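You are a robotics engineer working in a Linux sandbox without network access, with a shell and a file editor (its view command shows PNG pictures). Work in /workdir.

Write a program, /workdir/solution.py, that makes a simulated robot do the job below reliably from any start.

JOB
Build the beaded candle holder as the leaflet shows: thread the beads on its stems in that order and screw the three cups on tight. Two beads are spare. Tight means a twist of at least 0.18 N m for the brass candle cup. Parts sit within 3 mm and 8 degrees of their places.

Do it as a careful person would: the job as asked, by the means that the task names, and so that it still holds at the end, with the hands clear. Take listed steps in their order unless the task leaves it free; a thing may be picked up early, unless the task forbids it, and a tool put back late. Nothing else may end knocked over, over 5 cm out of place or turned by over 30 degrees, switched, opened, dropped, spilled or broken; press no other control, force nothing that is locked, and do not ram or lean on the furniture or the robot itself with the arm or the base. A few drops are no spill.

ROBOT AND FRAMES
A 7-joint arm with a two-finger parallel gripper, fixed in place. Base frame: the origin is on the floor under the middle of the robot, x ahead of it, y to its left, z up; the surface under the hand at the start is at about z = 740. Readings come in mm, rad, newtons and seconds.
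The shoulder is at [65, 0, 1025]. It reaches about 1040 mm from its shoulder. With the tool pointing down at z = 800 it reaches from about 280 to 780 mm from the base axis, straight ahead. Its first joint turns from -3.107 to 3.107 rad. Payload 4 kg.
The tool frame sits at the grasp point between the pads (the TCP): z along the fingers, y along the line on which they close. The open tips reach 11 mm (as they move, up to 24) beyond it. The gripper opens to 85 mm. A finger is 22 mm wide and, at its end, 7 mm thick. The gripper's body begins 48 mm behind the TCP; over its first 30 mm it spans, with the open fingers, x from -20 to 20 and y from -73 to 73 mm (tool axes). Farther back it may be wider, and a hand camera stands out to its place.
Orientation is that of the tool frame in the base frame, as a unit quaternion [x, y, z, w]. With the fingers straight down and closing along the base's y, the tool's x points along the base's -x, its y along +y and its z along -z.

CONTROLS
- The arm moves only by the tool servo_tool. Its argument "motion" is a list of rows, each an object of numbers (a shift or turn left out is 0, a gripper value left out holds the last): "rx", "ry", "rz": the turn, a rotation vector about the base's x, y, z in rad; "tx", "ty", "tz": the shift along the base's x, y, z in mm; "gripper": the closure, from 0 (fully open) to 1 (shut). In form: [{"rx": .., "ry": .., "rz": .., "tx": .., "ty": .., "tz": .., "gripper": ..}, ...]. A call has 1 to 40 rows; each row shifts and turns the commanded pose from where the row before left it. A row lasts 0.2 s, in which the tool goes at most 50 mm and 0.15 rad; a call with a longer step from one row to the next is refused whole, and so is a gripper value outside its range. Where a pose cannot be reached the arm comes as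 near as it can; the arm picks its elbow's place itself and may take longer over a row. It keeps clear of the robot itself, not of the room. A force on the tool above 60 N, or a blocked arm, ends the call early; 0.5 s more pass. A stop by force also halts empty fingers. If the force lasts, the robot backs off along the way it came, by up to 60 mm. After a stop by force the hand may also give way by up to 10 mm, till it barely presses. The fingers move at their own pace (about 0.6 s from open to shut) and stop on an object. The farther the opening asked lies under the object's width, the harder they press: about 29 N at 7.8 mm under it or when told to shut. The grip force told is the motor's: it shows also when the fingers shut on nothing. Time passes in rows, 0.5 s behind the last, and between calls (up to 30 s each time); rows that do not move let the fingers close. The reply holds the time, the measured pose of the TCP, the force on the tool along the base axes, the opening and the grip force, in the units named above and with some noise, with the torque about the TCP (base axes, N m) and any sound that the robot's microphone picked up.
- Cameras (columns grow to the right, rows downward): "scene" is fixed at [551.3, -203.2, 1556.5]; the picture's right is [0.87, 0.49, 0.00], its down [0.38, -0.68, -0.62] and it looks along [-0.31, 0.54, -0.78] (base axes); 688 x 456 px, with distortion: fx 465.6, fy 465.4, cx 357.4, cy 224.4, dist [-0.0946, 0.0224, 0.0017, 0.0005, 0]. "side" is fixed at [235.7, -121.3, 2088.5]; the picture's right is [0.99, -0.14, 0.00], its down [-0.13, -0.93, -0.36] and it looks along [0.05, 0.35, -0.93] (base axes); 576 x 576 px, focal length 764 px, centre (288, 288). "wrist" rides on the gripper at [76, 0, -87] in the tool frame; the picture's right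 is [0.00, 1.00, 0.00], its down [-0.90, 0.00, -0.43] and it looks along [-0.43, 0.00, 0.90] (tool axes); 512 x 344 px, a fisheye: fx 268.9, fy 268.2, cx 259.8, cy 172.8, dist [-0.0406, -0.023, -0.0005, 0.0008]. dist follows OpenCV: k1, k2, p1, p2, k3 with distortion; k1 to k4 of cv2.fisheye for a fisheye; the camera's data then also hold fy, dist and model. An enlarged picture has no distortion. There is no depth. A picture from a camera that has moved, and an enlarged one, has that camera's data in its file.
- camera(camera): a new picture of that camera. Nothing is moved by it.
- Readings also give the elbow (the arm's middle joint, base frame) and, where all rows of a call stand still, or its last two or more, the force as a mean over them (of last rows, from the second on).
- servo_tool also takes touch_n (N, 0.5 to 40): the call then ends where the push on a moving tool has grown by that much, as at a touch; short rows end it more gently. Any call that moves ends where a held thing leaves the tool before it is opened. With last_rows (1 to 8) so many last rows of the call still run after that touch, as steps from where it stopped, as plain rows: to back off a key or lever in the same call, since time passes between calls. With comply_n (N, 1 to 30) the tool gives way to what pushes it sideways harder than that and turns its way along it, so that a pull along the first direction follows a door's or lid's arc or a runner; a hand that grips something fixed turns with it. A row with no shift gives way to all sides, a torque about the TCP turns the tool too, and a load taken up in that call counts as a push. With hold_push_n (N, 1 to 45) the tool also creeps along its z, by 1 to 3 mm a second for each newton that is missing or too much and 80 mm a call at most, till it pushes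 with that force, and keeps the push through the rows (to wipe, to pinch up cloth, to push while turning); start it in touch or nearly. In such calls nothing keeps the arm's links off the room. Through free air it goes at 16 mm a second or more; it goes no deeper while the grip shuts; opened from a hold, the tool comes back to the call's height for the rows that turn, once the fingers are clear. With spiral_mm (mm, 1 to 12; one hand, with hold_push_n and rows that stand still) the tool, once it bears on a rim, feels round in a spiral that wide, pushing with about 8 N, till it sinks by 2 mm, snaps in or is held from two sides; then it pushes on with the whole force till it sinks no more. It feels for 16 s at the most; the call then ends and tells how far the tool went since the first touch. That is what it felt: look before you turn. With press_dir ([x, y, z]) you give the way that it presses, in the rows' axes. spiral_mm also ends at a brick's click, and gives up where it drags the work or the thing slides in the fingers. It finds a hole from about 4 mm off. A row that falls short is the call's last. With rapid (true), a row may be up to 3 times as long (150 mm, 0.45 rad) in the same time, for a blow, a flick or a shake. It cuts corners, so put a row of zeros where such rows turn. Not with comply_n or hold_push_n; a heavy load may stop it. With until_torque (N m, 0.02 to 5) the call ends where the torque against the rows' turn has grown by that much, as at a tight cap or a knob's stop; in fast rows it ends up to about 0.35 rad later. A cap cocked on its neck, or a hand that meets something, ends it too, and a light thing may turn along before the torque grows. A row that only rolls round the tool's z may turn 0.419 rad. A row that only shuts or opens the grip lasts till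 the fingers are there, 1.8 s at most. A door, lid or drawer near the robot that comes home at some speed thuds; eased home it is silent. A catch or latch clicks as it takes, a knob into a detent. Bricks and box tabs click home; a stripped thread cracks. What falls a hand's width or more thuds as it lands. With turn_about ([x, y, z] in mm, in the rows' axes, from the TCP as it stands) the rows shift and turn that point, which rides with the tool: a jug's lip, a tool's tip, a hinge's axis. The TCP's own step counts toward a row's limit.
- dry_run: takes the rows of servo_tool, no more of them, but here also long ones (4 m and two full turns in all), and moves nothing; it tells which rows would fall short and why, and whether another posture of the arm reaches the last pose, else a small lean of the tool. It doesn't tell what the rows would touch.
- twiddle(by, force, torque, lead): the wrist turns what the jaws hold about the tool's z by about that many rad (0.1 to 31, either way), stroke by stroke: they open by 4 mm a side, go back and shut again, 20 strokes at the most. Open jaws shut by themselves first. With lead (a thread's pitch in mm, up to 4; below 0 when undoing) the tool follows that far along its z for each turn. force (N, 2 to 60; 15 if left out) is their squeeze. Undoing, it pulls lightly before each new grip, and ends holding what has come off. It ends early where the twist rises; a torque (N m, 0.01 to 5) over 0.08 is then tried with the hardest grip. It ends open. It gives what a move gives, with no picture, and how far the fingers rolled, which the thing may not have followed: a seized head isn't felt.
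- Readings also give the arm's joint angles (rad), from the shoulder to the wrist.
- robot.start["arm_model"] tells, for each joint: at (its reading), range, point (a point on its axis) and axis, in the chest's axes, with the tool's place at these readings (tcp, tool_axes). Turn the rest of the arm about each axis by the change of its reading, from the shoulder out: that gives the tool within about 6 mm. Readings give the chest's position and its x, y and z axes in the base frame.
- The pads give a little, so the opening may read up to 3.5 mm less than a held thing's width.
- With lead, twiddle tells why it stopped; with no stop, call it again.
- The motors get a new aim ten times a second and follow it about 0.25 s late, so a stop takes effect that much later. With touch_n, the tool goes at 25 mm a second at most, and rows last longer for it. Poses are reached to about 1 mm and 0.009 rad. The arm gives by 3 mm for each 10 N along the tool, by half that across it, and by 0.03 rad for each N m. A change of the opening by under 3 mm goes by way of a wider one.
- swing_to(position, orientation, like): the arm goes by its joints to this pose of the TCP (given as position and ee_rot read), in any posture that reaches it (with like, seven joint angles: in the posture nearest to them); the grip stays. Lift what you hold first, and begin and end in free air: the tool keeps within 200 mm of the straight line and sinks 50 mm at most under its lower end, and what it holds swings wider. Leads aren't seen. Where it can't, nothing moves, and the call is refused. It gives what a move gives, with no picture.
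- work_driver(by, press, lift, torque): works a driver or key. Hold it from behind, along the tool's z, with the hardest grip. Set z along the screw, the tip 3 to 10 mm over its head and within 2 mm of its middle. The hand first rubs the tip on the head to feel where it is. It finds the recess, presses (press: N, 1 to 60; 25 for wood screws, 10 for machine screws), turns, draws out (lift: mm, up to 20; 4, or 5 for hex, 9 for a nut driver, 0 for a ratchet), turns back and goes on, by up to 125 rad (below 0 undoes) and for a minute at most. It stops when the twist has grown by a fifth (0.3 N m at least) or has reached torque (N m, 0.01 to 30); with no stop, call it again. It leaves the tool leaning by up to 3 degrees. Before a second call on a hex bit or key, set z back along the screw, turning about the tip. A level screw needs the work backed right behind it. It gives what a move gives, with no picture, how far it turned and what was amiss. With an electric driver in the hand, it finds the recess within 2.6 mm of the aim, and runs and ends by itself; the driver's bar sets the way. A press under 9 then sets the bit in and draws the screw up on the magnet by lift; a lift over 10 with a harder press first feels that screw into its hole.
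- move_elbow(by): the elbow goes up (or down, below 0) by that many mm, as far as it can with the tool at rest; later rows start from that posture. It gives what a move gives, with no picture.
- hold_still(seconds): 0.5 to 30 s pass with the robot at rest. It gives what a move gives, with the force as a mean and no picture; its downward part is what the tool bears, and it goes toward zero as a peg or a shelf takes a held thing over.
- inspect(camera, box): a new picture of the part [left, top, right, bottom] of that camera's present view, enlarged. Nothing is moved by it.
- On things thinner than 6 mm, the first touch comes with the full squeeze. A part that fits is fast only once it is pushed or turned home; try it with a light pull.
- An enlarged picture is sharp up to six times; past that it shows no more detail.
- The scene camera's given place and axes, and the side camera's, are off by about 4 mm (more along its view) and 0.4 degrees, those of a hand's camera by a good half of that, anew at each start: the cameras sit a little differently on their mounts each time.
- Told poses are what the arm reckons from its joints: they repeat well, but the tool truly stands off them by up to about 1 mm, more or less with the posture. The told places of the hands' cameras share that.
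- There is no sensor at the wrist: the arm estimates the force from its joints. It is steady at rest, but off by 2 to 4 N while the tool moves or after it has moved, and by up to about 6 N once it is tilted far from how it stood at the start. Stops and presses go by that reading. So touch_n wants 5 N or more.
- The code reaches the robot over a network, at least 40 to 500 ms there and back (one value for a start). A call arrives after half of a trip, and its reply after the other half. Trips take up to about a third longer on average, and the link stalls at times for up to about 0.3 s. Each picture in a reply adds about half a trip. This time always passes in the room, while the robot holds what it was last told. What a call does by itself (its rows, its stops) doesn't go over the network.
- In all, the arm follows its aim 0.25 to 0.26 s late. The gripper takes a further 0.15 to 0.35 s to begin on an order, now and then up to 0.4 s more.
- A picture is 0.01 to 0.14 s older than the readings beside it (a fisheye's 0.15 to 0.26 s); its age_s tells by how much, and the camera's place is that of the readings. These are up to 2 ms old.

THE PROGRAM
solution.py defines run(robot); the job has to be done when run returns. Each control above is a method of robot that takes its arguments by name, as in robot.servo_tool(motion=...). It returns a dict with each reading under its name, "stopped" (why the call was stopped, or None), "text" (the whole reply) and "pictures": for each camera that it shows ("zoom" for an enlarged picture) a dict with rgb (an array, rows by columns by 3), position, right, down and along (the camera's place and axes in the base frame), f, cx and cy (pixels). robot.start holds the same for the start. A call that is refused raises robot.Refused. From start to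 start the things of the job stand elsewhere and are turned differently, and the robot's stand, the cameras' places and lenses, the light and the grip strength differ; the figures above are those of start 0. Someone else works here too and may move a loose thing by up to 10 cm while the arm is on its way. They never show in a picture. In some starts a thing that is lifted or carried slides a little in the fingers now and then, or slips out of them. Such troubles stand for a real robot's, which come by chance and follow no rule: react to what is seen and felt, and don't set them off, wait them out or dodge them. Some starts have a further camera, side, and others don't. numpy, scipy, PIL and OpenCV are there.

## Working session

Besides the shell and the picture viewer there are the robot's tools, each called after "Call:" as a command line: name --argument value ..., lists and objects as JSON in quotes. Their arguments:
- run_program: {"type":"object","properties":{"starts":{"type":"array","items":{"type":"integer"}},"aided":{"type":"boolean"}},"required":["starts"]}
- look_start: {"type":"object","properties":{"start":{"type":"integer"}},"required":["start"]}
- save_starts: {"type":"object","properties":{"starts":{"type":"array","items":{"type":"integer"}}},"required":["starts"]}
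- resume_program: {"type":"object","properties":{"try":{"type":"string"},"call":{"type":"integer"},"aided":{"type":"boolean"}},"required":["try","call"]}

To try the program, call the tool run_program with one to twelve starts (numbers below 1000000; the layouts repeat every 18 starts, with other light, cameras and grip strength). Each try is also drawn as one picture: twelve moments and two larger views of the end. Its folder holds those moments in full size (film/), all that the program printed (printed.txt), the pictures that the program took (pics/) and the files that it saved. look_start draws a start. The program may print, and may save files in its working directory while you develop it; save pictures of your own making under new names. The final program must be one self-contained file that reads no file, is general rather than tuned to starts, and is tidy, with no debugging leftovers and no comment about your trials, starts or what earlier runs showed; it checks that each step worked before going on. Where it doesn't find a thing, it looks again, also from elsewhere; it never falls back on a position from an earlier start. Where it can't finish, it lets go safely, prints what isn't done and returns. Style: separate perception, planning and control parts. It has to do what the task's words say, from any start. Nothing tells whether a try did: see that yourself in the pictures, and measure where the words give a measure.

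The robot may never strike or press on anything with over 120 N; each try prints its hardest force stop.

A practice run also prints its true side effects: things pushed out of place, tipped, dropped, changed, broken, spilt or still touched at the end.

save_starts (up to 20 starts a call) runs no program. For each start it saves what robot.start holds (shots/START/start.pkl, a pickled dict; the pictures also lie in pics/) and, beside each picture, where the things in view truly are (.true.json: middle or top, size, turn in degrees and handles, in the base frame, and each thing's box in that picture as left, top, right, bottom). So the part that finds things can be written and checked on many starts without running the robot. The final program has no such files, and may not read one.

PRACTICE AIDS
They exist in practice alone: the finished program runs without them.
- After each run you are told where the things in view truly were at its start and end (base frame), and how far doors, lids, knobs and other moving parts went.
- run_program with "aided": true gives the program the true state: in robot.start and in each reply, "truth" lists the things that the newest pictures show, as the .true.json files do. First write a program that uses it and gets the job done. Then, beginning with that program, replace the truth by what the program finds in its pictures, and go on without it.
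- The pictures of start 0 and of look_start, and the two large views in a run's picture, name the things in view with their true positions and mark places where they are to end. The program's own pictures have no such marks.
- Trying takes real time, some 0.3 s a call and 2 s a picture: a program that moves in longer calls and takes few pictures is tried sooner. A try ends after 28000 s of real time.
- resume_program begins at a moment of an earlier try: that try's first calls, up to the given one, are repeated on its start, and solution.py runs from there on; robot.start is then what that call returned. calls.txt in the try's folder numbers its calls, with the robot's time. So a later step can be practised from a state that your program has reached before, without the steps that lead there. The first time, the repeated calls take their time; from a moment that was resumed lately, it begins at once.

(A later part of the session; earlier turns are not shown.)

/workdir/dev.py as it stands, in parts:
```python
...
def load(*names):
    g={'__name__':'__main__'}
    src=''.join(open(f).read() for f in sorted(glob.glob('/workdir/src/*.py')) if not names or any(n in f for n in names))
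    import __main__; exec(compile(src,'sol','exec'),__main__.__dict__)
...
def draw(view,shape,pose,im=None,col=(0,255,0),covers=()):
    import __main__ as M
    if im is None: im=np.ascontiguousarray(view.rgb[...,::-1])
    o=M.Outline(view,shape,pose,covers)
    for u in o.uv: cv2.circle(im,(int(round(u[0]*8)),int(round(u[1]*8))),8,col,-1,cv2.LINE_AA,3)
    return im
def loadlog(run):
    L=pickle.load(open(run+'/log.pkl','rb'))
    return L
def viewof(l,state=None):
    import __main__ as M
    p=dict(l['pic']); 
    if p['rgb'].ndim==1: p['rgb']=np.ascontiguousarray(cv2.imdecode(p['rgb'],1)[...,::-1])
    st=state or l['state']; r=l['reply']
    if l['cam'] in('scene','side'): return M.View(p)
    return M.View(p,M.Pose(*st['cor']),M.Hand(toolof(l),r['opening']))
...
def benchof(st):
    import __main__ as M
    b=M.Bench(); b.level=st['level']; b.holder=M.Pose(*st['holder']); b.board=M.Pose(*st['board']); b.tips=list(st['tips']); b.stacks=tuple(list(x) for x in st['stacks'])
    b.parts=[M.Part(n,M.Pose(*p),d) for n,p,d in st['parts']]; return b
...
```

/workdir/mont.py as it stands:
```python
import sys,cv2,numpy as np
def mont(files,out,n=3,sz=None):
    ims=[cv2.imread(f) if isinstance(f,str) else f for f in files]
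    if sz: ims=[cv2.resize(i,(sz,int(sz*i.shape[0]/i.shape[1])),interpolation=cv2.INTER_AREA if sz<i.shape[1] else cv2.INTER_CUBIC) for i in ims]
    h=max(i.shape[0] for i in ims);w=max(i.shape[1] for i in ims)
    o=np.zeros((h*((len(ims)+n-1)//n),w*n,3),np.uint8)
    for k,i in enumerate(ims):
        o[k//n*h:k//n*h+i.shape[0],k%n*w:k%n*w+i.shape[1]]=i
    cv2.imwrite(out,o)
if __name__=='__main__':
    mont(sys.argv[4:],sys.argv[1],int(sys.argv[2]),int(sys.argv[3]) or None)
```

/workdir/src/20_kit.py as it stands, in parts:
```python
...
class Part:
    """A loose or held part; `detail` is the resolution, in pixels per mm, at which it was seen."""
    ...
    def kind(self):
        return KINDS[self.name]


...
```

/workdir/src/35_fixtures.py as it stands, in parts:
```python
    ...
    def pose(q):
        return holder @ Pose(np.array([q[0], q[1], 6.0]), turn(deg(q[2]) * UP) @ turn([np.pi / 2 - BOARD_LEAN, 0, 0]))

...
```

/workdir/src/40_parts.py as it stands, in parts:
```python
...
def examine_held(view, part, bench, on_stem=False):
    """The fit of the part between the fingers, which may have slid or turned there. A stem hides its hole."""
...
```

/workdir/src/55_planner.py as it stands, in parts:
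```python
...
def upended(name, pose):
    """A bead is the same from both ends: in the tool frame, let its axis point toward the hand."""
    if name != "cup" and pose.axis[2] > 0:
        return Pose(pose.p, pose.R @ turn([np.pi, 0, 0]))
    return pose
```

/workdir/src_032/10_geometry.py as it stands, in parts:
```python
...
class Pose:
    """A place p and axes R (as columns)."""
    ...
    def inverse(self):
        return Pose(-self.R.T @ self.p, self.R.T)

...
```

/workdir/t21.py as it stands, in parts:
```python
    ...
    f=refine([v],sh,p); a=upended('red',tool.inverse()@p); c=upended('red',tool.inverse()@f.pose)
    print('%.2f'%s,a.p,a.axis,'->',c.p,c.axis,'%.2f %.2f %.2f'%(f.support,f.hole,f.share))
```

Call:
run_program --starts '[45,54,55,61,62,64,66,67,70,71]'

```text
start 45: the program ran to its end; ended at 1212 s after 562 calls; force stops 0; side effects: none; picture: runs/033_start45/film.png
truly, at the start (base frame, mm): orange bicone bead middle [331.0, 250.0, 751.0], turned -38.0 degrees; white disc bead middle [329.0, 696.0, 745.0], turned -84.0 degrees; blue round bead middle [180.0, 476.0, 751.0], turned -135.0 degrees; teal wheel bead middle [109.0, 480.0, 748.0], turned 137.0 degrees; red barrel bead middle [236.0, 533.0, 754.0], turned 54.0 degrees; black drum bead middle [4.0, 601.0, 750.0], turned -160.0 degrees; white disc bead middle [561.0, 228.0, 750.0], turned 82.0 degrees; red barrel bead middle [288.0, 449.0, 754.0], turned 140.0 degrees; teal wheel bead middle [467.0, 530.0, 748.0], turned 74.0 degrees; orange bicone bead middle [151.0, 675.0, 756.0], turned -42.0 degrees; blue round bead middle [-33.0, 650.0, 751.0], turned -83.0 degrees; orange bicone bead middle [680.0, 166.0, 751.0], turned -165.0 degrees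; white disc bead middle [432.0, 167.0, 745.0], turned -135.0 degrees; blue round bead middle [366.0, 386.0, 751.0], turned 76.0 degrees; teal wheel bead middle [710.0, 211.0, 748.0], turned -158.0 degrees; red barrel bead middle [555.0, 438.0, 759.0], turned -84.0 degrees
truly, at the end (base frame, mm): orange bicone bead middle [367.0, 509.0, 855.0], turned -35.0 degrees; white disc bead middle [428.0, 449.0, 798.0], turned -99.0 degrees; blue round bead middle [308.0, 570.0, 814.0], turned -172.0 degrees; teal wheel bead middle [427.0, 449.0, 834.0], turned 97.0 degrees; red barrel bead middle [308.0, 570.0, 856.0], turned 27.0 degrees; black drum bead middle [368.0, 510.0, 780.0], turned 134.0 degrees; white disc bead middle [307.0, 570.0, 798.0], turned 97.0 degrees; red barrel bead middle [427.0, 449.0, 856.0], turned 120.0 degrees; teal wheel bead middle [367.0, 509.0, 836.0], turned 65.0 degrees; orange bicone bead middle [428.0, 449.0, 781.0], turned -77.0 degrees; blue round bead middle [428.0, 449.0, 814.0], turned -144.0 degrees; orange bicone bead middle [307.0, 570.0, 781.0], turned -135.0 degrees; white disc bead middle [367.0, 510.0, 795.0], turned -105.0 degrees; blue round bead middle [367.0, 509.0, 878.0], turned 127.0 degrees; teal wheel bead middle [308.0, 569.0, 834.0], turned -132.0 degrees; red barrel bead middle [367.0, 509.0, 814.0], turned -75.0 degrees

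start 54: the program ran to its end; ended at 1155 s after 534 calls; force stops 0; side effects: none; picture: runs/033_start54/film.png
truly, at the start (base frame, mm): orange bicone bead middle [281.0, 344.0, 751.0], turned 22.0 degrees; white disc bead middle [232.0, 678.0, 750.0], turned 116.0 degrees; blue round bead middle [125.0, 379.0, 751.0], turned 150.0 degrees; teal wheel bead middle [-65.0, 660.0, 748.0], turned -27.0 degrees; red barrel bead middle [287.0, 253.0, 754.0], turned -98.0 degrees; black drum bead middle [53.0, 724.0, 755.0], turned 71.0 degrees; white disc bead middle [623.0, 233.0, 745.0], turned 174.0 degrees; red barrel bead middle [138.0, 439.0, 754.0], turned 135.0 degrees; teal wheel bead middle [576.0, 138.0, 748.0], turned 131.0 degrees; orange bicone bead middle [197.0, 396.0, 751.0], turned 176.0 degrees; blue round bead middle [179.0, 700.0, 756.0], turned -155.0 degrees; orange bicone bead middle [468.0, 473.0, 751.0], turned -136.0 degrees; white disc bead middle [386.0, 144.0, 745.0], turned -176.0 degrees; blue round bead middle [448.0, 254.0, 756.0], turned -29.0 degrees; teal wheel bead middle [470.0, 105.0, 748.0], turned -137.0 degrees; red barrel bead middle [246.0, 453.0, 754.0], turned -145.0 degrees
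truly, at the end (base frame, mm): orange bicone bead middle [237.0, 569.0, 781.0], turned 16.0 degrees; white disc bead middle [296.0, 509.0, 795.0], turned 62.0 degrees; blue round bead middle [357.0, 449.0, 814.0], turned 117.0 degrees; teal wheel bead middle [357.0, 449.0, 834.0], turned -82.0 degrees; red barrel bead middle [237.0, 569.0, 856.0], turned -103.0 degrees; black drum bead middle [297.0, 509.0, 780.0], turned 30.0 degrees; white disc bead middle [237.0, 570.0, 798.0], turned -174.0 degrees; red barrel bead middle [297.0, 509.0, 814.0], turned 102.0 degrees; teal wheel bead middle [297.0, 510.0, 836.0], turned 164.0 degrees; orange bicone bead middle [357.0, 449.0, 781.0], turned 138.0 degrees; blue round bead middle [297.0, 509.0, 878.0], turned 169.0 degrees; orange bicone bead middle [297.0, 509.0, 855.0], turned -144.0 degrees; white disc bead middle [357.0, 449.0, 798.0], turned -153.0 degrees; blue round bead middle [237.0, 569.0, 814.0], turned -15.0 degrees; teal wheel bead middle [237.0, 570.0, 834.0], turned -106.0 degrees; red barrel bead middle [357.0, 449.0, 856.0], turned -123.0 degrees

start 55: the program ran to its end; ended at 1183 s after 529 calls; force stops 0; side effects: none; picture: runs/033_start55/film.png
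truly, at the start (base frame, mm): orange bicone bead middle [581.0, 437.0, 751.0], turned 37.0 degrees; white disc bead middle [278.0, 640.0, 745.0], turned 53.0 degrees; blue round bead middle [140.0, 601.0, 756.0], turned 101.0 degrees; teal wheel bead middle [311.0, 598.0, 748.0], turned 147.0 degrees; red barrel bead middle [688.0, 273.0, 754.0], turned -98.0 degrees; black drum bead middle [-20.0, 700.0, 750.0], turned 137.0 degrees; white disc bead middle [414.0, 509.0, 745.0], turned -37.0 degrees; red barrel bead middle [94.0, 459.0, 754.0], turned -171.0 degrees; teal wheel bead middle [364.0, 263.0, 748.0], turned 164.0 degrees; orange bicone bead middle [320.0, 305.0, 751.0], turned 132.0 degrees; blue round bead middle [37.0, 483.0, 751.0], turned 165.0 degrees; orange bicone bead middle [560.0, 184.0, 756.0], turned 4.0 degrees; white disc bead middle [674.0, 360.0, 745.0], turned -108.0 degrees; blue round bead middle [204.0, 319.0, 751.0], turned 138.0 degrees; teal wheel bead middle [396.0, 129.0, 748.0], turned 64.0 degrees; red barrel bead middle [686.0, 144.0, 754.0], turned 87.0 degrees
truly, at the end (base frame, mm): orange bicone bead middle [428.0, 378.0, 781.0], turned 37.0 degrees; white disc bead middle [369.0, 438.0, 795.0], turned 11.0 degrees; blue round bead middle [309.0, 499.0, 814.0], turned 61.0 degrees; teal wheel bead middle [428.0, 378.0, 834.0], turned 123.0 degrees; red barrel bead middle [368.0, 439.0, 814.0], turned -85.0 degrees; black drum bead middle [368.0, 438.0, 780.0], turned 79.0 degrees; white disc bead middle [309.0, 499.0, 798.0], turned -51.0 degrees; red barrel bead middle [308.0, 499.0, 856.0], turned 146.0 degrees; teal wheel bead middle [368.0, 438.0, 836.0], turned 168.0 degrees; orange bicone bead middle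 [368.0, 438.0, 855.0], turned 78.0 degrees; blue round bead middle [428.0, 378.0, 814.0], turned 101.0 degrees; orange bicone bead middle [309.0, 499.0, 781.0], turned 39.0 degrees; white disc bead middle [429.0, 378.0, 798.0], turned -97.0 degrees; blue round bead middle [368.0, 438.0, 878.0], turned 176.0 degrees; teal wheel bead middle [308.0, 499.0, 834.0], turned 85.0 degrees; red barrel bead middle [428.0, 378.0, 856.0], turned 117.0 degrees

start 61: the program ran to its end; ended at 1323 s after 541 calls; force stops 0; side effects: none; picture: runs/033_start61/film.png
truly, at the start (base frame, mm): orange bicone bead middle [554.0, 500.0, 751.0], turned 56.0 degrees; white disc bead middle [448.0, 634.0, 745.0], turned -120.0 degrees; blue round bead middle [48.0, 649.0, 751.0], turned -43.0 degrees; teal wheel bead middle [11.0, 777.0, 748.0], turned 100.0 degrees; red barrel bead middle [388.0, 414.0, 754.0], turned 10.0 degrees; black drum bead middle [88.0, 574.0, 750.0], turned -114.0 degrees; white disc bead middle [530.0, 138.0, 745.0], turned 49.0 degrees; red barrel bead middle [78.0, 722.0, 759.0], turned -131.0 degrees; teal wheel bead middle [348.0, 347.0, 748.0], turned -36.0 degrees; orange bicone bead middle [104.0, 779.0, 756.0], turned 4.0 degrees; blue round bead middle [254.0, 577.0, 751.0], turned 172.0 degrees; orange bicone bead middle [786.0, 326.0, 751.0], turned 61.0 degrees; white disc bead middle [478.0, 374.0, 750.0], turned -133.0 degrees; blue round bead middle [693.0, 402.0, 751.0], turned -7.0 degrees; teal wheel bead middle [603.0, 202.0, 751.0], turned 125.0 degrees; red barrel bead middle [318.0, 386.0, 754.0], turned 147.0 degrees
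truly, at the end (base frame, mm): orange bicone bead middle [343.0, 605.0, 781.0], turned 56.0 degrees; white disc bead middle [403.0, 544.0, 795.0], turned -134.0 degrees; blue round bead middle [343.0, 604.0, 814.0], turned -90.0 degrees; teal wheel bead middle [463.0, 484.0, 834.0], turned 66.0 degrees; red barrel bead middle [464.0, 484.0, 856.0], turned -29.0 degrees; black drum bead middle [403.0, 545.0, 780.0], turned -154.0 degrees; white disc bead middle [343.0, 605.0, 798.0], turned 80.0 degrees; red barrel bead middle [403.0, 544.0, 814.0], turned -179.0 degrees; teal wheel bead middle [403.0, 545.0, 836.0], turned -83.0 degrees; orange bicone bead middle [464.0, 485.0, 781.0], turned -22.0 degrees; blue round bead middle [463.0, 484.0, 814.0], turned 145.0 degrees; orange bicone bead middle [403.0, 544.0, 855.0], turned 77.0 degrees; white disc bead middle [463.0, 485.0, 798.0], turned -58.0 degrees; blue round bead middle [403.0, 544.0, 878.0], turned 5.0 degrees; teal wheel bead middle [343.0, 604.0, 834.0], turned -166.0 degrees; red barrel bead middle [343.0, 605.0, 856.0], turned 134.0 degrees

start 62: the program ran to its end; ended at 1143 s after 541 calls; force stops 0; side effects: none; picture: runs/033_start62/film.png
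truly, at the start (base frame, mm): orange bicone bead middle [472.0, 281.0, 756.0], turned 162.0 degrees; white disc bead middle [312.0, 394.0, 745.0], turned -15.0 degrees; blue round bead middle [227.0, 509.0, 751.0], turned 2.0 degrees; teal wheel bead middle [-33.0, 763.0, 748.0], turned 83.0 degrees; red barrel bead middle [410.0, 203.0, 754.0], turned 178.0 degrees; black drum bead middle [273.0, 759.0, 750.0], turned -36.0 degrees; white disc bead middle [725.0, 420.0, 745.0], turned 151.0 degrees; red barrel bead middle [257.0, 458.0, 754.0], turned 16.0 degrees; teal wheel bead middle [390.0, 340.0, 748.0], turned 115.0 degrees; orange bicone bead middle [224.0, 791.0, 751.0], turned -113.0 degrees; blue round bead middle [142.0, 474.0, 751.0], turned 38.0 degrees; orange bicone bead middle [503.0, 211.0, 756.0], turned 23.0 degrees; white disc bead middle [690.0, 182.0, 745.0], turned -128.0 degrees; blue round bead middle [281.0, 311.0, 751.0], turned 42.0 degrees; teal wheel bead middle [585.0, 457.0, 748.0], turned -37.0 degrees; red barrel bead middle [627.0, 254.0, 759.0], turned -62.0 degrees
truly, at the end (base frame, mm): orange bicone bead middle [428.0, 449.0, 781.0], turned 164.0 degrees; white disc bead middle [428.0, 449.0, 798.0], turned -33.0 degrees; blue round bead middle [308.0, 569.0, 814.0], turned -29.0 degrees; teal wheel bead middle [368.0, 509.0, 836.0], turned 32.0 degrees; red barrel bead middle [368.0, 509.0, 814.0], turned -174.0 degrees; black drum bead middle [368.0, 509.0, 780.0], turned -63.0 degrees; white disc bead middle [368.0, 509.0, 795.0], turned 172.0 degrees; red barrel bead middle [308.0, 569.0, 856.0], turned -5.0 degrees; teal wheel bead middle [428.0, 449.0, 834.0], turned 83.0 degrees; orange bicone bead middle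 [368.0, 509.0, 855.0], turned -148.0 degrees; blue round bead middle [428.0, 449.0, 814.0], turned -12.0 degrees; orange bicone bead middle [308.0, 569.0, 781.0], turned 40.0 degrees; white disc bead middle [308.0, 569.0, 798.0], turned -104.0 degrees; blue round bead middle [367.0, 509.0, 878.0], turned 32.0 degrees; teal wheel bead middle [308.0, 569.0, 834.0], turned -35.0 degrees; red barrel bead middle [428.0, 449.0, 856.0], turned -42.0 degrees

start 64: the program ran to its end; ended at 1254 s after 532 calls; force stops 0; side effects: none; picture: runs/033_start64/film.png
truly, at the start (base frame, mm): orange bicone bead middle [597.0, 131.0, 751.0], turned 125.0 degrees; white disc bead middle [93.0, 763.0, 749.0], turned -120.0 degrees; blue round bead middle [359.0, 682.0, 751.0], turned 102.0 degrees; teal wheel bead middle [278.0, 687.0, 753.0], turned 43.0 degrees; red barrel bead middle [326.0, 263.0, 754.0], turned -81.0 degrees; black drum bead middle [-41.0, 652.0, 750.0], turned -74.0 degrees; white disc bead middle [734.0, 259.0, 745.0], turned -97.0 degrees; red barrel bead middle [319.0, 434.0, 754.0], turned -97.0 degrees; teal wheel bead middle [497.0, 153.0, 750.0], turned -180.0 degrees; orange bicone bead middle [178.0, 396.0, 751.0], turned 113.0 degrees; blue round bead middle [225.0, 439.0, 751.0], turned -36.0 degrees; orange bicone bead middle [383.0, 356.0, 751.0], turned 137.0 degrees; white disc bead middle [370.0, 230.0, 745.0], turned 148.0 degrees; blue round bead middle [539.0, 519.0, 751.0], turned 110.0 degrees; teal wheel bead middle [422.0, 597.0, 748.0], turned -20.0 degrees; red barrel bead middle [665.0, 365.0, 754.0], turned -123.0 degrees
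truly, at the end (base frame, mm): orange bicone bead middle [309.0, 570.0, 781.0], turned 154.0 degrees; white disc bead middle [368.0, 509.0, 795.0], turned 171.0 degrees; blue round bead middle [368.0, 508.0, 878.0], turned 78.0 degrees; teal wheel bead middle [368.0, 509.0, 836.0], turned 10.0 degrees; red barrel bead middle [368.0, 509.0, 814.0], turned -78.0 degrees; black drum bead middle [368.0, 509.0, 780.0], turned -119.0 degrees; white disc bead middle [427.0, 448.0, 798.0], turned -79.0 degrees; red barrel bead middle [428.0, 447.0, 856.0], turned -67.0 degrees; teal wheel bead middle [309.0, 570.0, 834.0], turned 161.0 degrees; orange bicone bead middle [427.0, 448.0, 781.0], turned 77.0 degrees; blue round bead middle [427.0, 448.0, 814.0], turned -94.0 degrees; orange bicone bead middle [368.0, 508.0, 855.0], turned 165.0 degrees; white disc bead middle [309.0, 570.0, 798.0], turned -172.0 degrees; blue round bead middle [309.0, 570.0, 814.0], turned 86.0 degrees; teal wheel bead middle [428.0, 447.0, 834.0], turned -36.0 degrees; red barrel bead middle [309.0, 569.0, 856.0], turned -110.0 degrees

start 66: the program ran to its end; ended at 1299 s after 528 calls; force stops 0; side effects: none; picture: runs/033_start66/film.png
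truly, at the start (base frame, mm): orange bicone bead middle [394.0, 571.0, 751.0], turned -32.0 degrees; white disc bead middle [45.0, 506.0, 745.0], turned -114.0 degrees; blue round bead middle [282.0, 323.0, 751.0], turned 135.0 degrees; teal wheel bead middle [97.0, 405.0, 748.0], turned 129.0 degrees; red barrel bead middle [639.0, 88.0, 754.0], turned -160.0 degrees; black drum bead middle [174.0, 344.0, 750.0], turned 129.0 degrees; white disc bead middle [724.0, 276.0, 745.0], turned 78.0 degrees; red barrel bead middle [284.0, 574.0, 754.0], turned -41.0 degrees; teal wheel bead middle [580.0, 419.0, 748.0], turned 73.0 degrees; orange bicone bead middle [357.0, 612.0, 751.0], turned 135.0 degrees; blue round bead middle [314.0, 364.0, 751.0], turned 167.0 degrees; orange bicone bead middle [334.0, 141.0, 751.0], turned -125.0 degrees; white disc bead middle [614.0, 213.0, 750.0], turned -87.0 degrees; blue round bead middle [523.0, 110.0, 756.0], turned 96.0 degrees; teal wheel bead middle [596.0, 12.0, 748.0], turned -150.0 degrees; red barrel bead middle [476.0, 443.0, 754.0], turned -112.0 degrees
truly, at the end (base frame, mm): orange bicone bead middle [428.0, 379.0, 781.0], turned -80.0 degrees; white disc bead middle [428.0, 379.0, 798.0], turned -165.0 degrees; blue round bead middle [428.0, 378.0, 814.0], turned 122.0 degrees; teal wheel bead middle [428.0, 379.0, 834.0], turned 87.0 degrees; red barrel bead middle [308.0, 499.0, 856.0], turned -125.0 degrees; black drum bead middle [368.0, 438.0, 780.0], turned 99.0 degrees; white disc bead middle [368.0, 439.0, 795.0], turned 96.0 degrees; red barrel bead middle [428.0, 378.0, 856.0], turned -97.0 degrees; teal wheel bead middle [368.0, 439.0, 836.0], turned 78.0 degrees; orange bicone bead middle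 [368.0, 438.0, 855.0], turned 116.0 degrees; blue round bead middle [368.0, 439.0, 878.0], turned 111.0 degrees; orange bicone bead middle [308.0, 499.0, 781.0], turned -101.0 degrees; white disc bead middle [308.0, 499.0, 798.0], turned -61.0 degrees; blue round bead middle [308.0, 499.0, 814.0], turned 115.0 degrees; teal wheel bead middle [308.0, 499.0, 834.0], turned -107.0 degrees; red barrel bead middle [368.0, 439.0, 814.0], turned -116.0 degrees

start 67: the program ran to its end; ended at 1260 s after 532 calls; force stops 0; side effects: none; picture: runs/033_start67/film.png
truly, at the start (base frame, mm): orange bicone bead middle [631.0, 386.0, 751.0], turned -2.0 degrees; white disc bead middle [422.0, 570.0, 745.0], turned -76.0 degrees; blue round bead middle [235.0, 326.0, 751.0], turned 31.0 degrees; teal wheel bead middle [71.0, 795.0, 748.0], turned 23.0 degrees; red barrel bead middle [304.0, 296.0, 754.0], turned 143.0 degrees; black drum bead middle [160.0, 464.0, 750.0], turned -72.0 degrees; white disc bead middle [695.0, 264.0, 750.0], turned 89.0 degrees; red barrel bead middle [10.0, 569.0, 754.0], turned 60.0 degrees; teal wheel bead middle [576.0, 60.0, 748.0], turned -139.0 degrees; orange bicone bead middle [383.0, 645.0, 751.0], turned -121.0 degrees; blue round bead middle [346.0, 688.0, 751.0], turned -85.0 degrees; orange bicone bead middle [474.0, 516.0, 751.0], turned 125.0 degrees; white disc bead middle [588.0, 233.0, 750.0], turned -29.0 degrees; blue round bead middle [407.0, 273.0, 751.0], turned 31.0 degrees; teal wheel bead middle [550.0, 439.0, 748.0], turned 55.0 degrees; red barrel bead middle [713.0, 347.0, 754.0], turned 27.0 degrees
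truly, at the end (base frame, mm): orange bicone bead middle [343.0, 534.0, 781.0], turned 17.0 degrees; white disc bead middle [463.0, 414.0, 798.0], turned -88.0 degrees; blue round bead middle [463.0, 414.0, 814.0], turned 2.0 degrees; teal wheel bead middle [403.0, 474.0, 836.0], turned -17.0 degrees; red barrel bead middle [403.0, 474.0, 814.0], turned 141.0 degrees; black drum bead middle [403.0, 474.0, 780.0], turned -93.0 degrees; white disc bead middle [343.0, 534.0, 798.0], turned 109.0 degrees; red barrel bead middle [343.0, 534.0, 856.0], turned 9.0 degrees; teal wheel bead middle [343.0, 534.0, 834.0], turned -102.0 degrees; orange bicone bead middle [403.0, 474.0, 855.0], turned -142.0 degrees; blue round bead middle [403.0, 474.0, 878.0], turned -107.0 degrees; orange bicone bead middle [463.0, 414.0, 781.0], turned 134.0 degrees; white disc bead middle [403.0, 475.0, 795.0], turned -17.0 degrees; blue round bead middle [343.0, 534.0, 814.0], turned -15.0 degrees; teal wheel bead middle [464.0, 414.0, 834.0], turned 57.0 degrees; red barrel bead middle [463.0, 414.0, 856.0], turned 43.0 degrees

start 70: the program ran to its end; ended at 1190 s after 545 calls; force stops 0; side effects: none; picture: runs/033_start70/film.png
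truly, at the start (base frame, mm): orange bicone bead middle [236.0, 279.0, 751.0], turned -116.0 degrees; white disc bead middle [64.0, 533.0, 750.0], turned 169.0 degrees; blue round bead middle [3.0, 706.0, 751.0], turned -72.0 degrees; teal wheel bead middle [210.0, 598.0, 753.0], turned -73.0 degrees; red barrel bead middle [549.0, 173.0, 759.0], turned -127.0 degrees; black drum bead middle [163.0, 365.0, 750.0], turned 150.0 degrees; white disc bead middle [357.0, 288.0, 745.0], turned 93.0 degrees; red barrel bead middle [-4.0, 518.0, 754.0], turned 134.0 degrees; teal wheel bead middle [380.0, 133.0, 748.0], turned 51.0 degrees; orange bicone bead middle [368.0, 637.0, 751.0], turned 38.0 degrees; blue round bead middle [76.0, 466.0, 751.0], turned -104.0 degrees; orange bicone bead middle [606.0, 92.0, 751.0], turned -136.0 degrees; white disc bead middle [479.0, 165.0, 750.0], turned 11.0 degrees; blue round bead middle [299.0, 244.0, 751.0], turned -153.0 degrees; teal wheel bead middle [633.0, 48.0, 748.0], turned -142.0 degrees; red barrel bead middle [667.0, 111.0, 754.0], turned 28.0 degrees
truly, at the end (base frame, mm): orange bicone bead middle [367.0, 438.0, 855.0], turned -127.0 degrees; white disc bead middle [368.0, 438.0, 795.0], turned 3.0 degrees; blue round bead middle [428.0, 378.0, 814.0], turned -129.0 degrees; teal wheel bead middle [427.0, 378.0, 834.0], turned -104.0 degrees; red barrel bead middle [368.0, 438.0, 814.0], turned -102.0 degrees; black drum bead middle [368.0, 439.0, 780.0], turned 129.0 degrees; white disc bead middle [427.0, 378.0, 798.0], turned 96.0 degrees; red barrel bead middle [427.0, 378.0, 856.0], turned 79.0 degrees; teal wheel bead middle [368.0, 438.0, 836.0], turned 78.0 degrees; orange bicone bead middle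 [308.0, 499.0, 781.0], turned 12.0 degrees; blue round bead middle [308.0, 498.0, 814.0], turned -147.0 degrees; orange bicone bead middle [427.0, 378.0, 781.0], turned -75.0 degrees; white disc bead middle [308.0, 498.0, 798.0], turned 33.0 degrees; blue round bead middle [367.0, 438.0, 878.0], turned -154.0 degrees; teal wheel bead middle [308.0, 499.0, 834.0], turned -102.0 degrees; red barrel bead middle [308.0, 499.0, 856.0], turned 60.0 degrees

start 71: the program ran to its end; ended at 1253 s after 568 calls; force stops 0; side effects: none; picture: runs/033_start71/film.png
truly, at the start (base frame, mm): orange bicone bead middle [491.0, 113.0, 756.0], turned 99.0 degrees; white disc bead middle [-41.0, 774.0, 745.0], turned -63.0 degrees; blue round bead middle [416.0, 505.0, 751.0], turned -24.0 degrees; teal wheel bead middle [-101.0, 675.0, 748.0], turned 116.0 degrees; red barrel bead middle [350.0, 357.0, 754.0], turned -47.0 degrees; black drum bead middle [33.0, 684.0, 755.0], turned -9.0 degrees; white disc bead middle [464.0, 260.0, 750.0], turned -20.0 degrees; red barrel bead middle [-47.0, 573.0, 754.0], turned -99.0 degrees; teal wheel bead middle [375.0, 139.0, 748.0], turned -19.0 degrees; orange bicone bead middle [4.0, 745.0, 751.0], turned -35.0 degrees; blue round bead middle [177.0, 798.0, 751.0], turned 77.0 degrees; orange bicone bead middle [576.0, 328.0, 751.0], turned 133.0 degrees; white disc bead middle [679.0, 147.0, 745.0], turned -160.0 degrees; blue round bead middle [333.0, 191.0, 751.0], turned 88.0 degrees; teal wheel bead middle [477.0, 479.0, 748.0], turned -29.0 degrees; red barrel bead middle [258.0, 336.0, 754.0], turned -84.0 degrees
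truly, at the end (base frame, mm): orange bicone bead middle [273.0, 534.0, 781.0], turned 122.0 degrees; white disc bead middle [332.0, 474.0, 795.0], turned -126.0 degrees; blue round bead middle [273.0, 534.0, 814.0], turned -33.0 degrees; teal wheel bead middle [393.0, 414.0, 834.0], turned 56.0 degrees; red barrel bead middle [392.0, 413.0, 856.0], turned -24.0 degrees; black drum bead middle [332.0, 474.0, 780.0], turned -56.0 degrees; white disc bead middle [392.0, 414.0, 798.0], turned -13.0 degrees; red barrel bead middle [333.0, 474.0, 814.0], turned -152.0 degrees; teal wheel bead middle [332.0, 474.0, 836.0], turned 3.0 degrees; orange bicone bead middle [333.0, 475.0, 855.0], turned -81.0 degrees; blue round bead middle [332.0, 474.0, 878.0], turned -6.0 degrees; orange bicone bead middle [393.0, 414.0, 781.0], turned 147.0 degrees; white disc bead middle [272.0, 535.0, 798.0], turned -124.0 degrees; blue round bead middle [393.0, 413.0, 814.0], turned 147.0 degrees; teal wheel bead middle [273.0, 534.0, 834.0], turned -34.0 degrees; red barrel bead middle [273.0, 534.0, 856.0], turned -70.0 degrees
```

```bash
cd /workdir; python3 brief.py runs/033_* | grep -v "^survey\|agreeing" | cut -c1-190 | sed -E 's/twists \[.*//' ; cat > ends.py <<'E'
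import sys,pickle,cv2
from mont import mont
ims=[]
for r in sys.argv[1:]:
    im=cv2.imdecode(pickle.load(open(r+'/log.pkl','rb'))[-1]['pic']['rgb'],1); cv2.putText(im,r[-3:],(4,30),0,1,(255,0,255),2); ims.append(im)
mont(ims,'v/a.png',4,400)
E
python3 ends.py runs/033_*
```

```text
##### runs/033_start45
cal [-0.83  0.89  1.16] [-0.01  0.13 -0.02] [367.05 509.25 899.94]
stems [  0.49   0.17 146.67] 0.04 [1, 0, 2]
== white 0 call 101
  TROUBLE the fingers missed the white part
== white 1 call 146
  TROUBLE the white part is no longer where it was
== cup 0 call 349
wrench 45.6 36.5 idle 0.06 
   twist 0.55 turned 25.6
stems [ -0.65   0.50 146.67] -0.26 [1, 0, 2]
== cup 2 call 413
wrench 44.8 34.0 idle -0.02 
   twist 0.37 turned 25.4
stems [  0.33  -0.03 146.67] -0.02 [1, 0, 2]
== cup 1 call 478
   grasp cost 7.7 tilt 6 swivel 0
   put down [0.28 0.62 0.74]
wrench 45.6 35.7 idle 0.02 
   twist 0.47 turned 25.6
stems [  0.02   0.03 146.67] 0.17 [1, 0, 2]
LEFT [] parts [('pink', array([138.66, 755.65, 749.50])), ('green', array([138.29, 578.59, 753.00]))]
  min sup {'loose': 0.78, 'held': 0.66, 'tip': 0.58, 'stack': 0.53} gaps 0.5..3.3 tip max 0.7 ins max 1.1
##### runs/033_start54
cal [-0.14 -1.46  2.74] [0.15 0.12 0.02] [296.69 508.93 899.75]
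stems [  0.24   0.05 146.67] -0.02 [1, 0, 2]
== cup 0 call 336
   recentre
wrench 45.5 21.6 idle 0.09 
   twist 0.43 turned 25.4
stems [ -0.59   0.38 146.67] -0.10 [1, 0, 2]
== cup 2 call 402
wrench 45.2 21.0 idle 0.07 
   twist 0.35 turned 25.1
stems [  0.46  -0.27 146.67] 0.25 [1, 0, 2]
== cup 1 call 465
   recentre
wrench 45.2 21.9 idle 0.07 
   twist 0.41 turned 25.4
stems [  0.05   0.17 146.67] -0.02 [1, 0, 2]
LEFT [] parts [('pink', array([120.36, 781.52, 749.50])), ('green', array([103.08, 605.94, 753.00]))]
  min sup {'loose': 0.76, 'held': 0.62, 'tip': 0.53, 'stack': 0.54} gaps 0.5..3.7 tip max 0.7 ins max 1.1
##### runs/033_start55
cal [ 2.28  0.66 -2.17] [-0.01 -0.09  0.06] [367.42 439.24 899.92]
stems [  0.36   0.01 146.67] -0.02 [1, 0, 2]
== cup 0 call 334
wrench 44.7 28.0 idle 0.02 
   twist 0.30 turned 25.1
stems [  0.00   0.26 146.67] -0.07 [1, 0, 2]
== cup 2 call 398
wrench 45.2 29.9 idle 0.03 
   twist 0.54 turned 25.6
stems [  0.42   0.07 146.67] 0.11 [1, 0, 2]
== cup 1 call 462
wrench 45.2 30.1 idle 0.01 
   twist 0.50 turned 26.0
stems [  0.21   0.07 146.67] -0.11 [1, 0, 2]
LEFT [] parts [('pink', array([137.09, 685.86, 749.50])), ('green', array([140.28, 507.51, 753.00]))]
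  min sup {'loose': 0.78, 'held': 0.7, 'tip': 0.66, 'stack': 0.52} gaps 0.3..3.6 tip max 0.6 ins max 1.2
##### runs/033_start61
cal [ 0.42  1.23 -3.64] [ 0.01 -0.04 -0.01] [403.41 543.86 899.77]
stems [  0.33   0.22 146.67] -0.08 [1, 0, 2]
== orange 2 call 64
   held [ 3.19  0.52 13.07] [ 0.30 -0.01 -0.95] moved 7.7 2deg sup 0.65 hole 0.00 share 0.97
== white 2 call 118
   loose white [478.39 373.90 751.37] tilt 22 sup 0.79 hole 0.77 share 1.00 height 1.7
   loose white [478.01 373.49 751.34] tilt 22 sup 0.76 hole 0.75 share 1.00 height 1.7
== red 1 call 194
   held [ 1.99  0.60 10.88] [ 0.11 -0.01 -0.99] moved 5.4 0deg sup 0.82 hole 0.68 share 0.73
== teal 0 call 212
   loose teal [604.39 202.17 752.40] tilt 17 sup 0.79 hole 0.77 share 1.00 height 1.7
   loose teal [603.72 201.85 751.15] tilt 17 sup 0.82 hole 0.73 share 1.00 height 0.4
== cup 0 call 341
   recentre
wrench 45.2 27.2 idle 0.01 
   twist 0.47 turned 25.4
stems [ -0.53   0.52 146.67] -0.03 [1, 0, 2]
== cup 2 call 409
wrench 45.2 28.4 idle 0.02 
   twist 0.33 turned 25.1
stems [  0.47  -0.31 146.67] 0.07 [1, 0, 2]
== cup 1 call 473
wrench 45.6 29.1 idle 0.03 
   twist 0.50 turned 25.4
stems [  0.13   0.04 146.67] -0.05 [1, 0, 2]
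LEFT [] parts [('green', array([193.90, 635.30, 753.00])), ('pink', array([175.80, 811.42, 749.50])), ('white', array([389.18, 183.80, 746.50])), ('black', array([485.99, 432.52, 751.50]))]
  min sup {'loose': 0.74, 'held': 0.58, 'tip': 0.53, 'stack': 0.5} gaps 0.1..4.6 tip max 0.7 ins max 1.0
##### runs/033_start62
cal [-0.34 -0.60  5.39] [ 0.09 -0.21 -0.06] [368.59 509.16 899.83]
stems [  0.09   0.12 146.67] -0.05 [1, 0, 2]
== red 1 call 190
  TROUBLE the red part is no longer where it was
== orange 1 call 303
   held [ 1.56  0.75 16.92] [ 0.36 -0.03 -0.93] moved 0.5 0deg sup 0.57 hole 0.00 share 0.97
== cup 0 call 339
wrench 45.2 38.8 idle 0.05 
   twist 0.46 turned 25.1
stems [ -0.54   0.31 146.67] 0.04 [1, 0, 2]
== cup 2 call 403
wrench 45.6 38.9 idle 0.07 
   twist 0.50 turned 25.4
stems [  0.30  -0.27 146.67] 0.04 [1, 0, 2]
== cup 1 call 469
   tip [-0.20  0.16  0.00] sup 0.37 share 0.80 tilt 1 depth 10
wrench 45.6 38.7 idle 0.04 
   twist 0.51 turned 25.6
stems [  0.53   0.20 146.67] -0.05 [1, 0, 2]
LEFT [] parts [('pink', array([139.60, 756.66, 749.50])), ('green', array([138.53, 577.86, 753.00]))]
  min sup {'loose': 0.75, 'held': 0.57, 'tip': 0.37, 'stack': 0.54} gaps -0.7..3.4 tip max 0.7 ins max 0.7
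##### runs/033_start64
cal [ 1.01  1.72 -3.24] [-0.01 -0.08 -0.12] [368.52 509.27 899.84]
stems [  0.55   0.13 146.67] -0.09 [1, 0, 2]
== white 1 call 136
   loose white [ 93.78 764.01 751.72] tilt 20 sup 0.75 hole 0.66 share 1.00 height 2.4
== teal 0 call 208
   loose teal [498.59 153.33 751.45] tilt 17 sup 0.79 hole 0.81 share 1.00 height 0.8
== cup 0 call 334
wrench 45.2 38.3 idle -0.17 
   twist 0.56 turned 25.6
stems [ -0.75   0.29 146.67] -0.01 [1, 0, 2]
== cup 2 call 398
wrench 45.2 38.8 idle -0.17 
   twist 0.28 turned 25.3
stems [  0.76  -0.56 146.67] -0.45 [1, 0, 2]
== cup 1 call 464
wrench 45.6 38.6 idle -0.19 
   twist 0.53 turned 25.7
stems [  0.05   0.10 146.67] 0.04 [1, 0, 2]
LEFT [] parts [('green', array([193.38, 625.32, 753.00])), ('pink', array([199.06, 801.70, 749.50]))]
  min sup {'loose': 0.74, 'held': 0.61, 'tip': 0.58, 'stack': 0.51} gaps 1.2..3.3 tip max 0.7 ins max 1.1
##### runs/033_start66
cal [ 0.61  1.25 -0.33] [ 0.01 -0.03  0.03] [367.70 438.10 899.79]
stems [  0.48   0.15 146.67] -0.02 [1, 0, 2]
== cup 0 call 334
wrench 45.2 27.1 idle 0.00 
   twist 0.50 turned 25.1
stems [ -0.23   0.31 146.67] -0.18 [1, 0, 2]
== cup 2 call 398
wrench 45.2 27.1 idle 0.04 
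   twist 0.60 turned 25.6
stems [  0.42   0.22 146.67] 0.20 [1, 0, 2]
== cup 1 call 462
wrench 45.2 26.8 idle 0.06 
   twist 0.47 turned 25.6
stems [  0.13   0.13 146.67] 0.03 [1, 0, 2]
LEFT [] parts [('pink', array([138.43, 684.32, 749.50])), ('green', array([149.57, 513.61, 753.00]))]
  min sup {'loose': 0.75, 'held': 0.66, 'tip': 0.51, 'stack': 0.53} gaps -0.0..2.6 tip max 0.7 ins max 1.0
##### runs/033_start67
cal [0.00 0.59 2.25] [ 0.06  0.09 -0.04] [403.38 473.83 899.74]
stems [  0.66   0.07 146.67] -0.02 [1, 0, 2]
== orange 0 call 46
   stack orange [-0.65  0.69  3.23] along 0.9 sup 0.48 hole 0.00
== orange 2 call 64
   stack orange [0.03 0.73 4.61] along 1.7 sup 0.48 hole 0.00
== white 0 call 100
   held [ 2.91  0.01 17.45] [ 0.01  0.01 -1.00] moved 6.8 1deg sup 0.74 hole 0.76 share 0.88
== cup 0 call 334
wrench 45.2 30.4 idle -0.03 
   twist 0.33 turned 25.6
stems [ -0.37   0.27 146.67] -0.09 [1, 0, 2]
== cup 2 call 398
   recentre
wrench 45.2 32.1 idle -0.07 
   twist 0.62 turned 25.4
stems [  0.12   0.14 146.67] 0.06 [1, 0, 2]
== cup 1 call 463
wrench 44.8 29.8 idle 0.04 
   twist 0.31 turned 25.9
stems [  0.23   0.18 146.67] 0.01 [1, 0, 2]
LEFT [] parts [('pink', array([173.16, 717.46, 749.50])), ('green', array([175.45, 543.46, 753.00]))]
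  min sup {'loose': 0.72, 'held': 0.6, 'tip': 0.56, 'stack': 0.48} gaps 0.8..4.6 tip max 0.7 ins max 0.9
##### runs/033_start70
cal [ 1.02 -0.25 -3.02] [ 0.06 -0.10  0.10] [368.01 439.14 899.82]
stems [  0.60   0.08 146.67] -0.07 [1, 0, 2]
== white 2 call 118
   [127 servo_tool t=203.2] stopped in row 8: the held thing left the tool; the commanded pose is now the measured one | None | [263.7, 438.8, 870.9] [0.0, -0.4, -0.1] 0.0
  TROUBLE stopped in row 8: the held thing left the tool; the commanded pose is now the measured one
== white 1 call 149
   loose white [187.37 500.88 749.00] tilt 11 sup 0.73 hole 0.81 share 1.00 height 1.5
== cup 0 call 347
wrench 44.8 32.0 idle -0.08 
   twist 0.52 turned 25.3
stems [ -0.37   0.30 146.67] -0.01 [1, 0, 2]
== cup 2 call 411
wrench 45.1 33.9 idle -0.07 
   twist 0.55 turned 25.6
stems [  0.33  -0.10 146.67] -0.02 [1, 0, 2]
== cup 1 call 475
wrench 45.4 34.1 idle -0.02 
   twist 0.33 turned 25.6
stems [  0.17   0.09 146.67] 0.01 [1, 0, 2]
LEFT [] parts [('pink', array([125.95, 687.71, 749.50])), ('green', array([130.07, 509.49, 753.00])), ('black', array([451.51, 328.42, 751.50]))]
  min sup {'loose': 0.73, 'held': 0.66, 'tip': 0.55, 'stack': 0.5} gaps 0.5..3.2 tip max 0.5 ins max 0.7
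##### runs/033_start71
cal [ 2.45  1.09 -2.57] [ 0.01  0.14 -0.11] [333.14 473.64 899.81]
stems [  0.24   0.03 146.67] 0.06 [1, 0, 2]
== orange 0 call 47
   [52 servo_tool t=86.6] stoptouch| None | [488.6, 113.1, 766.9] [-0.4, -0.4, 1.2] 43.1
   held [ 2.96  0.17 12.96] [-0.00 -0.00 -1.00] moved 6.2 0deg sup 0.79 hole 0.00 share 0.95
== white 2 call 120
  TROUBLE the fingers missed the white part
  TROUBLE the white part is no longer where it was
== orange 1 call 314
   [327 servo_tool t=536.6] sttouch| None | [330.6, 471.9, 911.0] [-0.2, -0.6, 0.4] 26.8
== blue 1 call 333
   held [ 0.15 -0.00 16.83] [-0.65  0.07 -0.76] moved 1.3 62deg sup 0.65 hole 0.70 share 0.89
   held [ 1.31 -0.54 15.70] [ 0.38 -0.00 -0.93] moved 1.7 63deg sup 0.66 hole 0.43 share 0.91
   held [ 1.18  0.54 16.61] [ 0.50 -0.01 -0.87] moved 1.4 8deg sup 0.69 hole 0.44 share 0.90
   held [ 0.77  0.38 17.41] [ 0.34 -0.02 -0.94] moved 0.9 10deg sup 0.71 hole 0.44 share 0.92
   held [ 0.03  0.18 17.87] [-0.42 -0.16 -0.89] moved 0.9 46deg sup 0.75 hole 0.42 share 0.89
  TROUBLE the blue part keeps sliding in the fingers
   held [ 0.30  0.37 16.31] [ 0.30 -0.12 -0.95] moved 1.6 43deg sup 0.63 hole 0.31 share 0.88
   held [ 0.42  0.57 16.86] [-0.55 -0.02 -0.83] moved 0.6 52deg sup 0.63 hole 0.68 share 0.90
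   held [ 0.36  0.26 17.48] [ 0.36 -0.02 -0.93] moved 0.7 55deg sup 0.72 hole 0.41 share 0.90
   held [ 0.28  0.43 16.87] [-0.57  0.03 -0.82] moved 0.6 56deg sup 0.68 hole 0.73 share 0.91
  TROUBLE the blue part keeps sliding in the fingers
   held [ 0.93 -0.19 15.83] [ 0.37 -0.01 -0.93] moved 1.4 56deg sup 0.71 hole 0.39 share 0.89
== cup 0 call 373
wrench 45.2 32.4 idle 0.04 
   twist 0.55 turned 25.5
stems [ -0.27   0.75 146.67] -0.28 [1, 0, 2]
== cup 2 call 437
wrench 45.6 32.6 idle 0.03 
   twist 0.52 turned 25.1
stems [  0.63  -0.23 146.67] -0.04 [1, 0, 2]
== cup 1 call 501
wrench 45.2 32.9 idle -0.00 
   twist 0.41 turned 25.6
stems [ -0.28   0.18 146.67] 0.10 [1, 0, 2]
LEFT [] parts [('pink', array([106.70, 719.66, 749.50])), ('green', array([106.34, 543.50, 753.00])), ('orange', array([156.35, 374.43, 753.00]))]
  min sup {'loose': 0.74, 'held': 0.63, 'tip': 0.53, 'stack': 0.53} gaps 0.0..3.1 tip max 0.8 ins max 1.0
```

View /workdir/v/a.png

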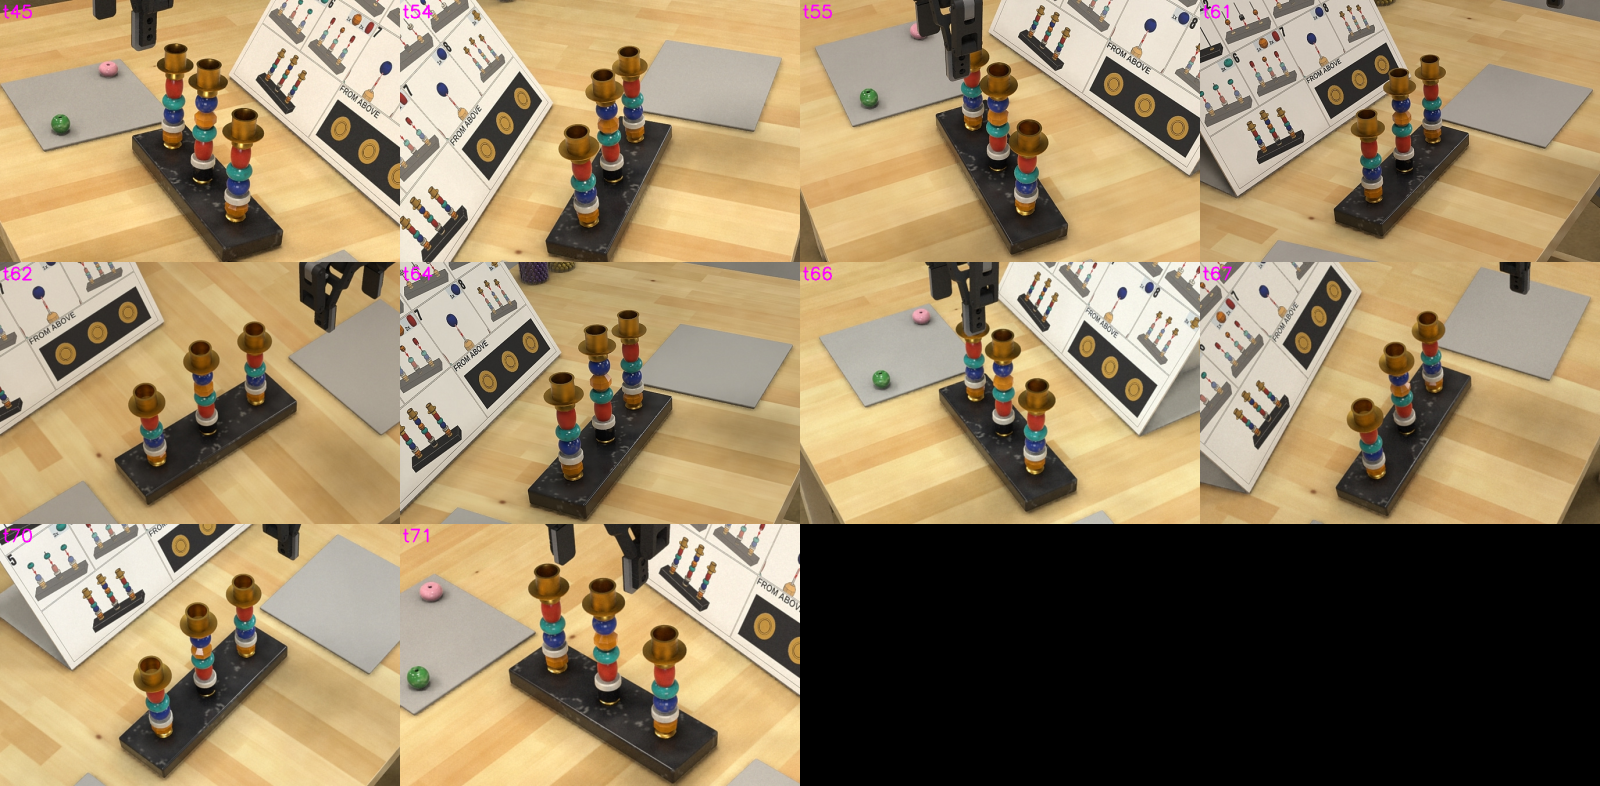

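```bash
cd /workdir && awk '/== blue 1/,/== cup 0/' runs/033_start71/log.txt | cut -c1-150; cat > t22.py <<'E'
from dev import *; load()
from mont import mont
run=sys.argv[1]; lo,hi=int(sys.argv[2]),int(sys.argv[3]); ims=[]
for i,l in enumerate(loadlog(run)):
    if not(lo<=l['n']<=hi) or l['cam']!='zoom': continue
    v=viewof(l); st=l['state']; b=benchof(st); b.grey=st['grey']
    im=np.ascontiguousarray(v.rgb[...,::-1])
    if st['held']:
        h=Part(st['held'][0],Pose(*st['held'][1])); f=examine_held(v,h,b)
        print(i,l['n'],upended(h.name,v.hand.pose.inverse()@f.pose).axis,'%.2f %.2f'%(f.support,f.hole))
        draw(v,h.kind.shape,f.pose,im)
    cv2.putText(im,f'{i}',(4,20),0,.7,(255,0,255),2); ims.append(im)
mont(ims[:12],'v/a.png',4,400)
E
python3 t22.py runs/033_start71 333 373
```

```text
== blue 1 call 333
   loose blue [177.91 798.47 752.99] tilt 0 sup 0.85 hole 0.90 share 1.00 height 1.5
   grasp cost 1.8 tilt 21 swivel 0
   grip 26.8 33.4 [0.55 0.07 0.53]
   held [ 0.15 -0.00 16.83] [-0.65  0.07 -0.76] moved 1.3 62deg sup 0.65 hole 0.70 share 0.89
   held [ 1.31 -0.54 15.70] [ 0.38 -0.00 -0.93] moved 1.7 63deg sup 0.66 hole 0.43 share 0.91
   held [ 1.18  0.54 16.61] [ 0.50 -0.01 -0.87] moved 1.4 8deg sup 0.69 hole 0.44 share 0.90
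   held [ 0.77  0.38 17.41] [ 0.34 -0.02 -0.94] moved 0.9 10deg sup 0.71 hole 0.44 share 0.92
   held [ 0.03  0.18 17.87] [-0.42 -0.16 -0.89] moved 0.9 46deg sup 0.75 hole 0.42 share 0.89
  TROUBLE the blue part keeps sliding in the fingers
   held [ 0.30  0.37 16.31] [ 0.30 -0.12 -0.95] moved 1.6 43deg sup 0.63 hole 0.31 share 0.88
   held [ 0.42  0.57 16.86] [-0.55 -0.02 -0.83] moved 0.6 52deg sup 0.63 hole 0.68 share 0.90
   held [ 0.36  0.26 17.48] [ 0.36 -0.02 -0.93] moved 0.7 55deg sup 0.72 hole 0.41 share 0.90
   held [ 0.28  0.43 16.87] [-0.57  0.03 -0.82] moved 0.6 56deg sup 0.68 hole 0.73 share 0.91
  TROUBLE the blue part keeps sliding in the fingers
   held [ 0.93 -0.19 15.83] [ 0.37 -0.01 -0.93] moved 1.4 56deg sup 0.71 hole 0.39 share 0.89
   held [ 0.98 -0.29 17.12] [ 0.35 -0.02 -0.94] moved 1.3 2deg sup 0.67 hole 0.41 share 0.87
   tip [-0.23 -0.11  0.00] sup 0.65 share 1.00 tilt 22 depth 31
   held [ 1.35 -0.29 15.90] [ 0.40  0.03 -0.92] moved 1.3 5deg sup 0.63 hole 0.49 share 0.90
   inserted depth 29.2 of 30.7 [0.09 0.09] lean 4.5 [2.8, -1.7, 3.1]
   stack blue [ 0.25 -0.04  1.44] along 1.1 sup 0.70 hole 0.42
  settled blue 1 1.4352526506074963 t 621.4
== cup 0 call 373
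119 341 [-0.64  0.16 -0.76] 0.68 0.79
120 343 [ 0.38 -0.01 -0.93] 0.66 0.43
121 345 [ 0.5  -0.01 -0.87] 0.69 0.44
122 347 [ 0.34 -0.02 -0.94] 0.71 0.45
123 349 [-0.42 -0.16 -0.89] 0.75 0.42
124 353 [ 0.3  -0.12 -0.95] 0.63 0.31
125 355 [ 0.55 -0.06 -0.83] 0.68 0.41
126 357 [ 0.36 -0.02 -0.93] 0.71 0.41
127 359 [-0.56  0.03 -0.82] 0.68 0.73
128 363 [ 0.37 -0.01 -0.93] 0.71 0.39
129 365 [ 0.5   0.01 -0.87] 0.68 0.46
130 369 [ 0.41  0.   -0.91] 0.64 0.49
```

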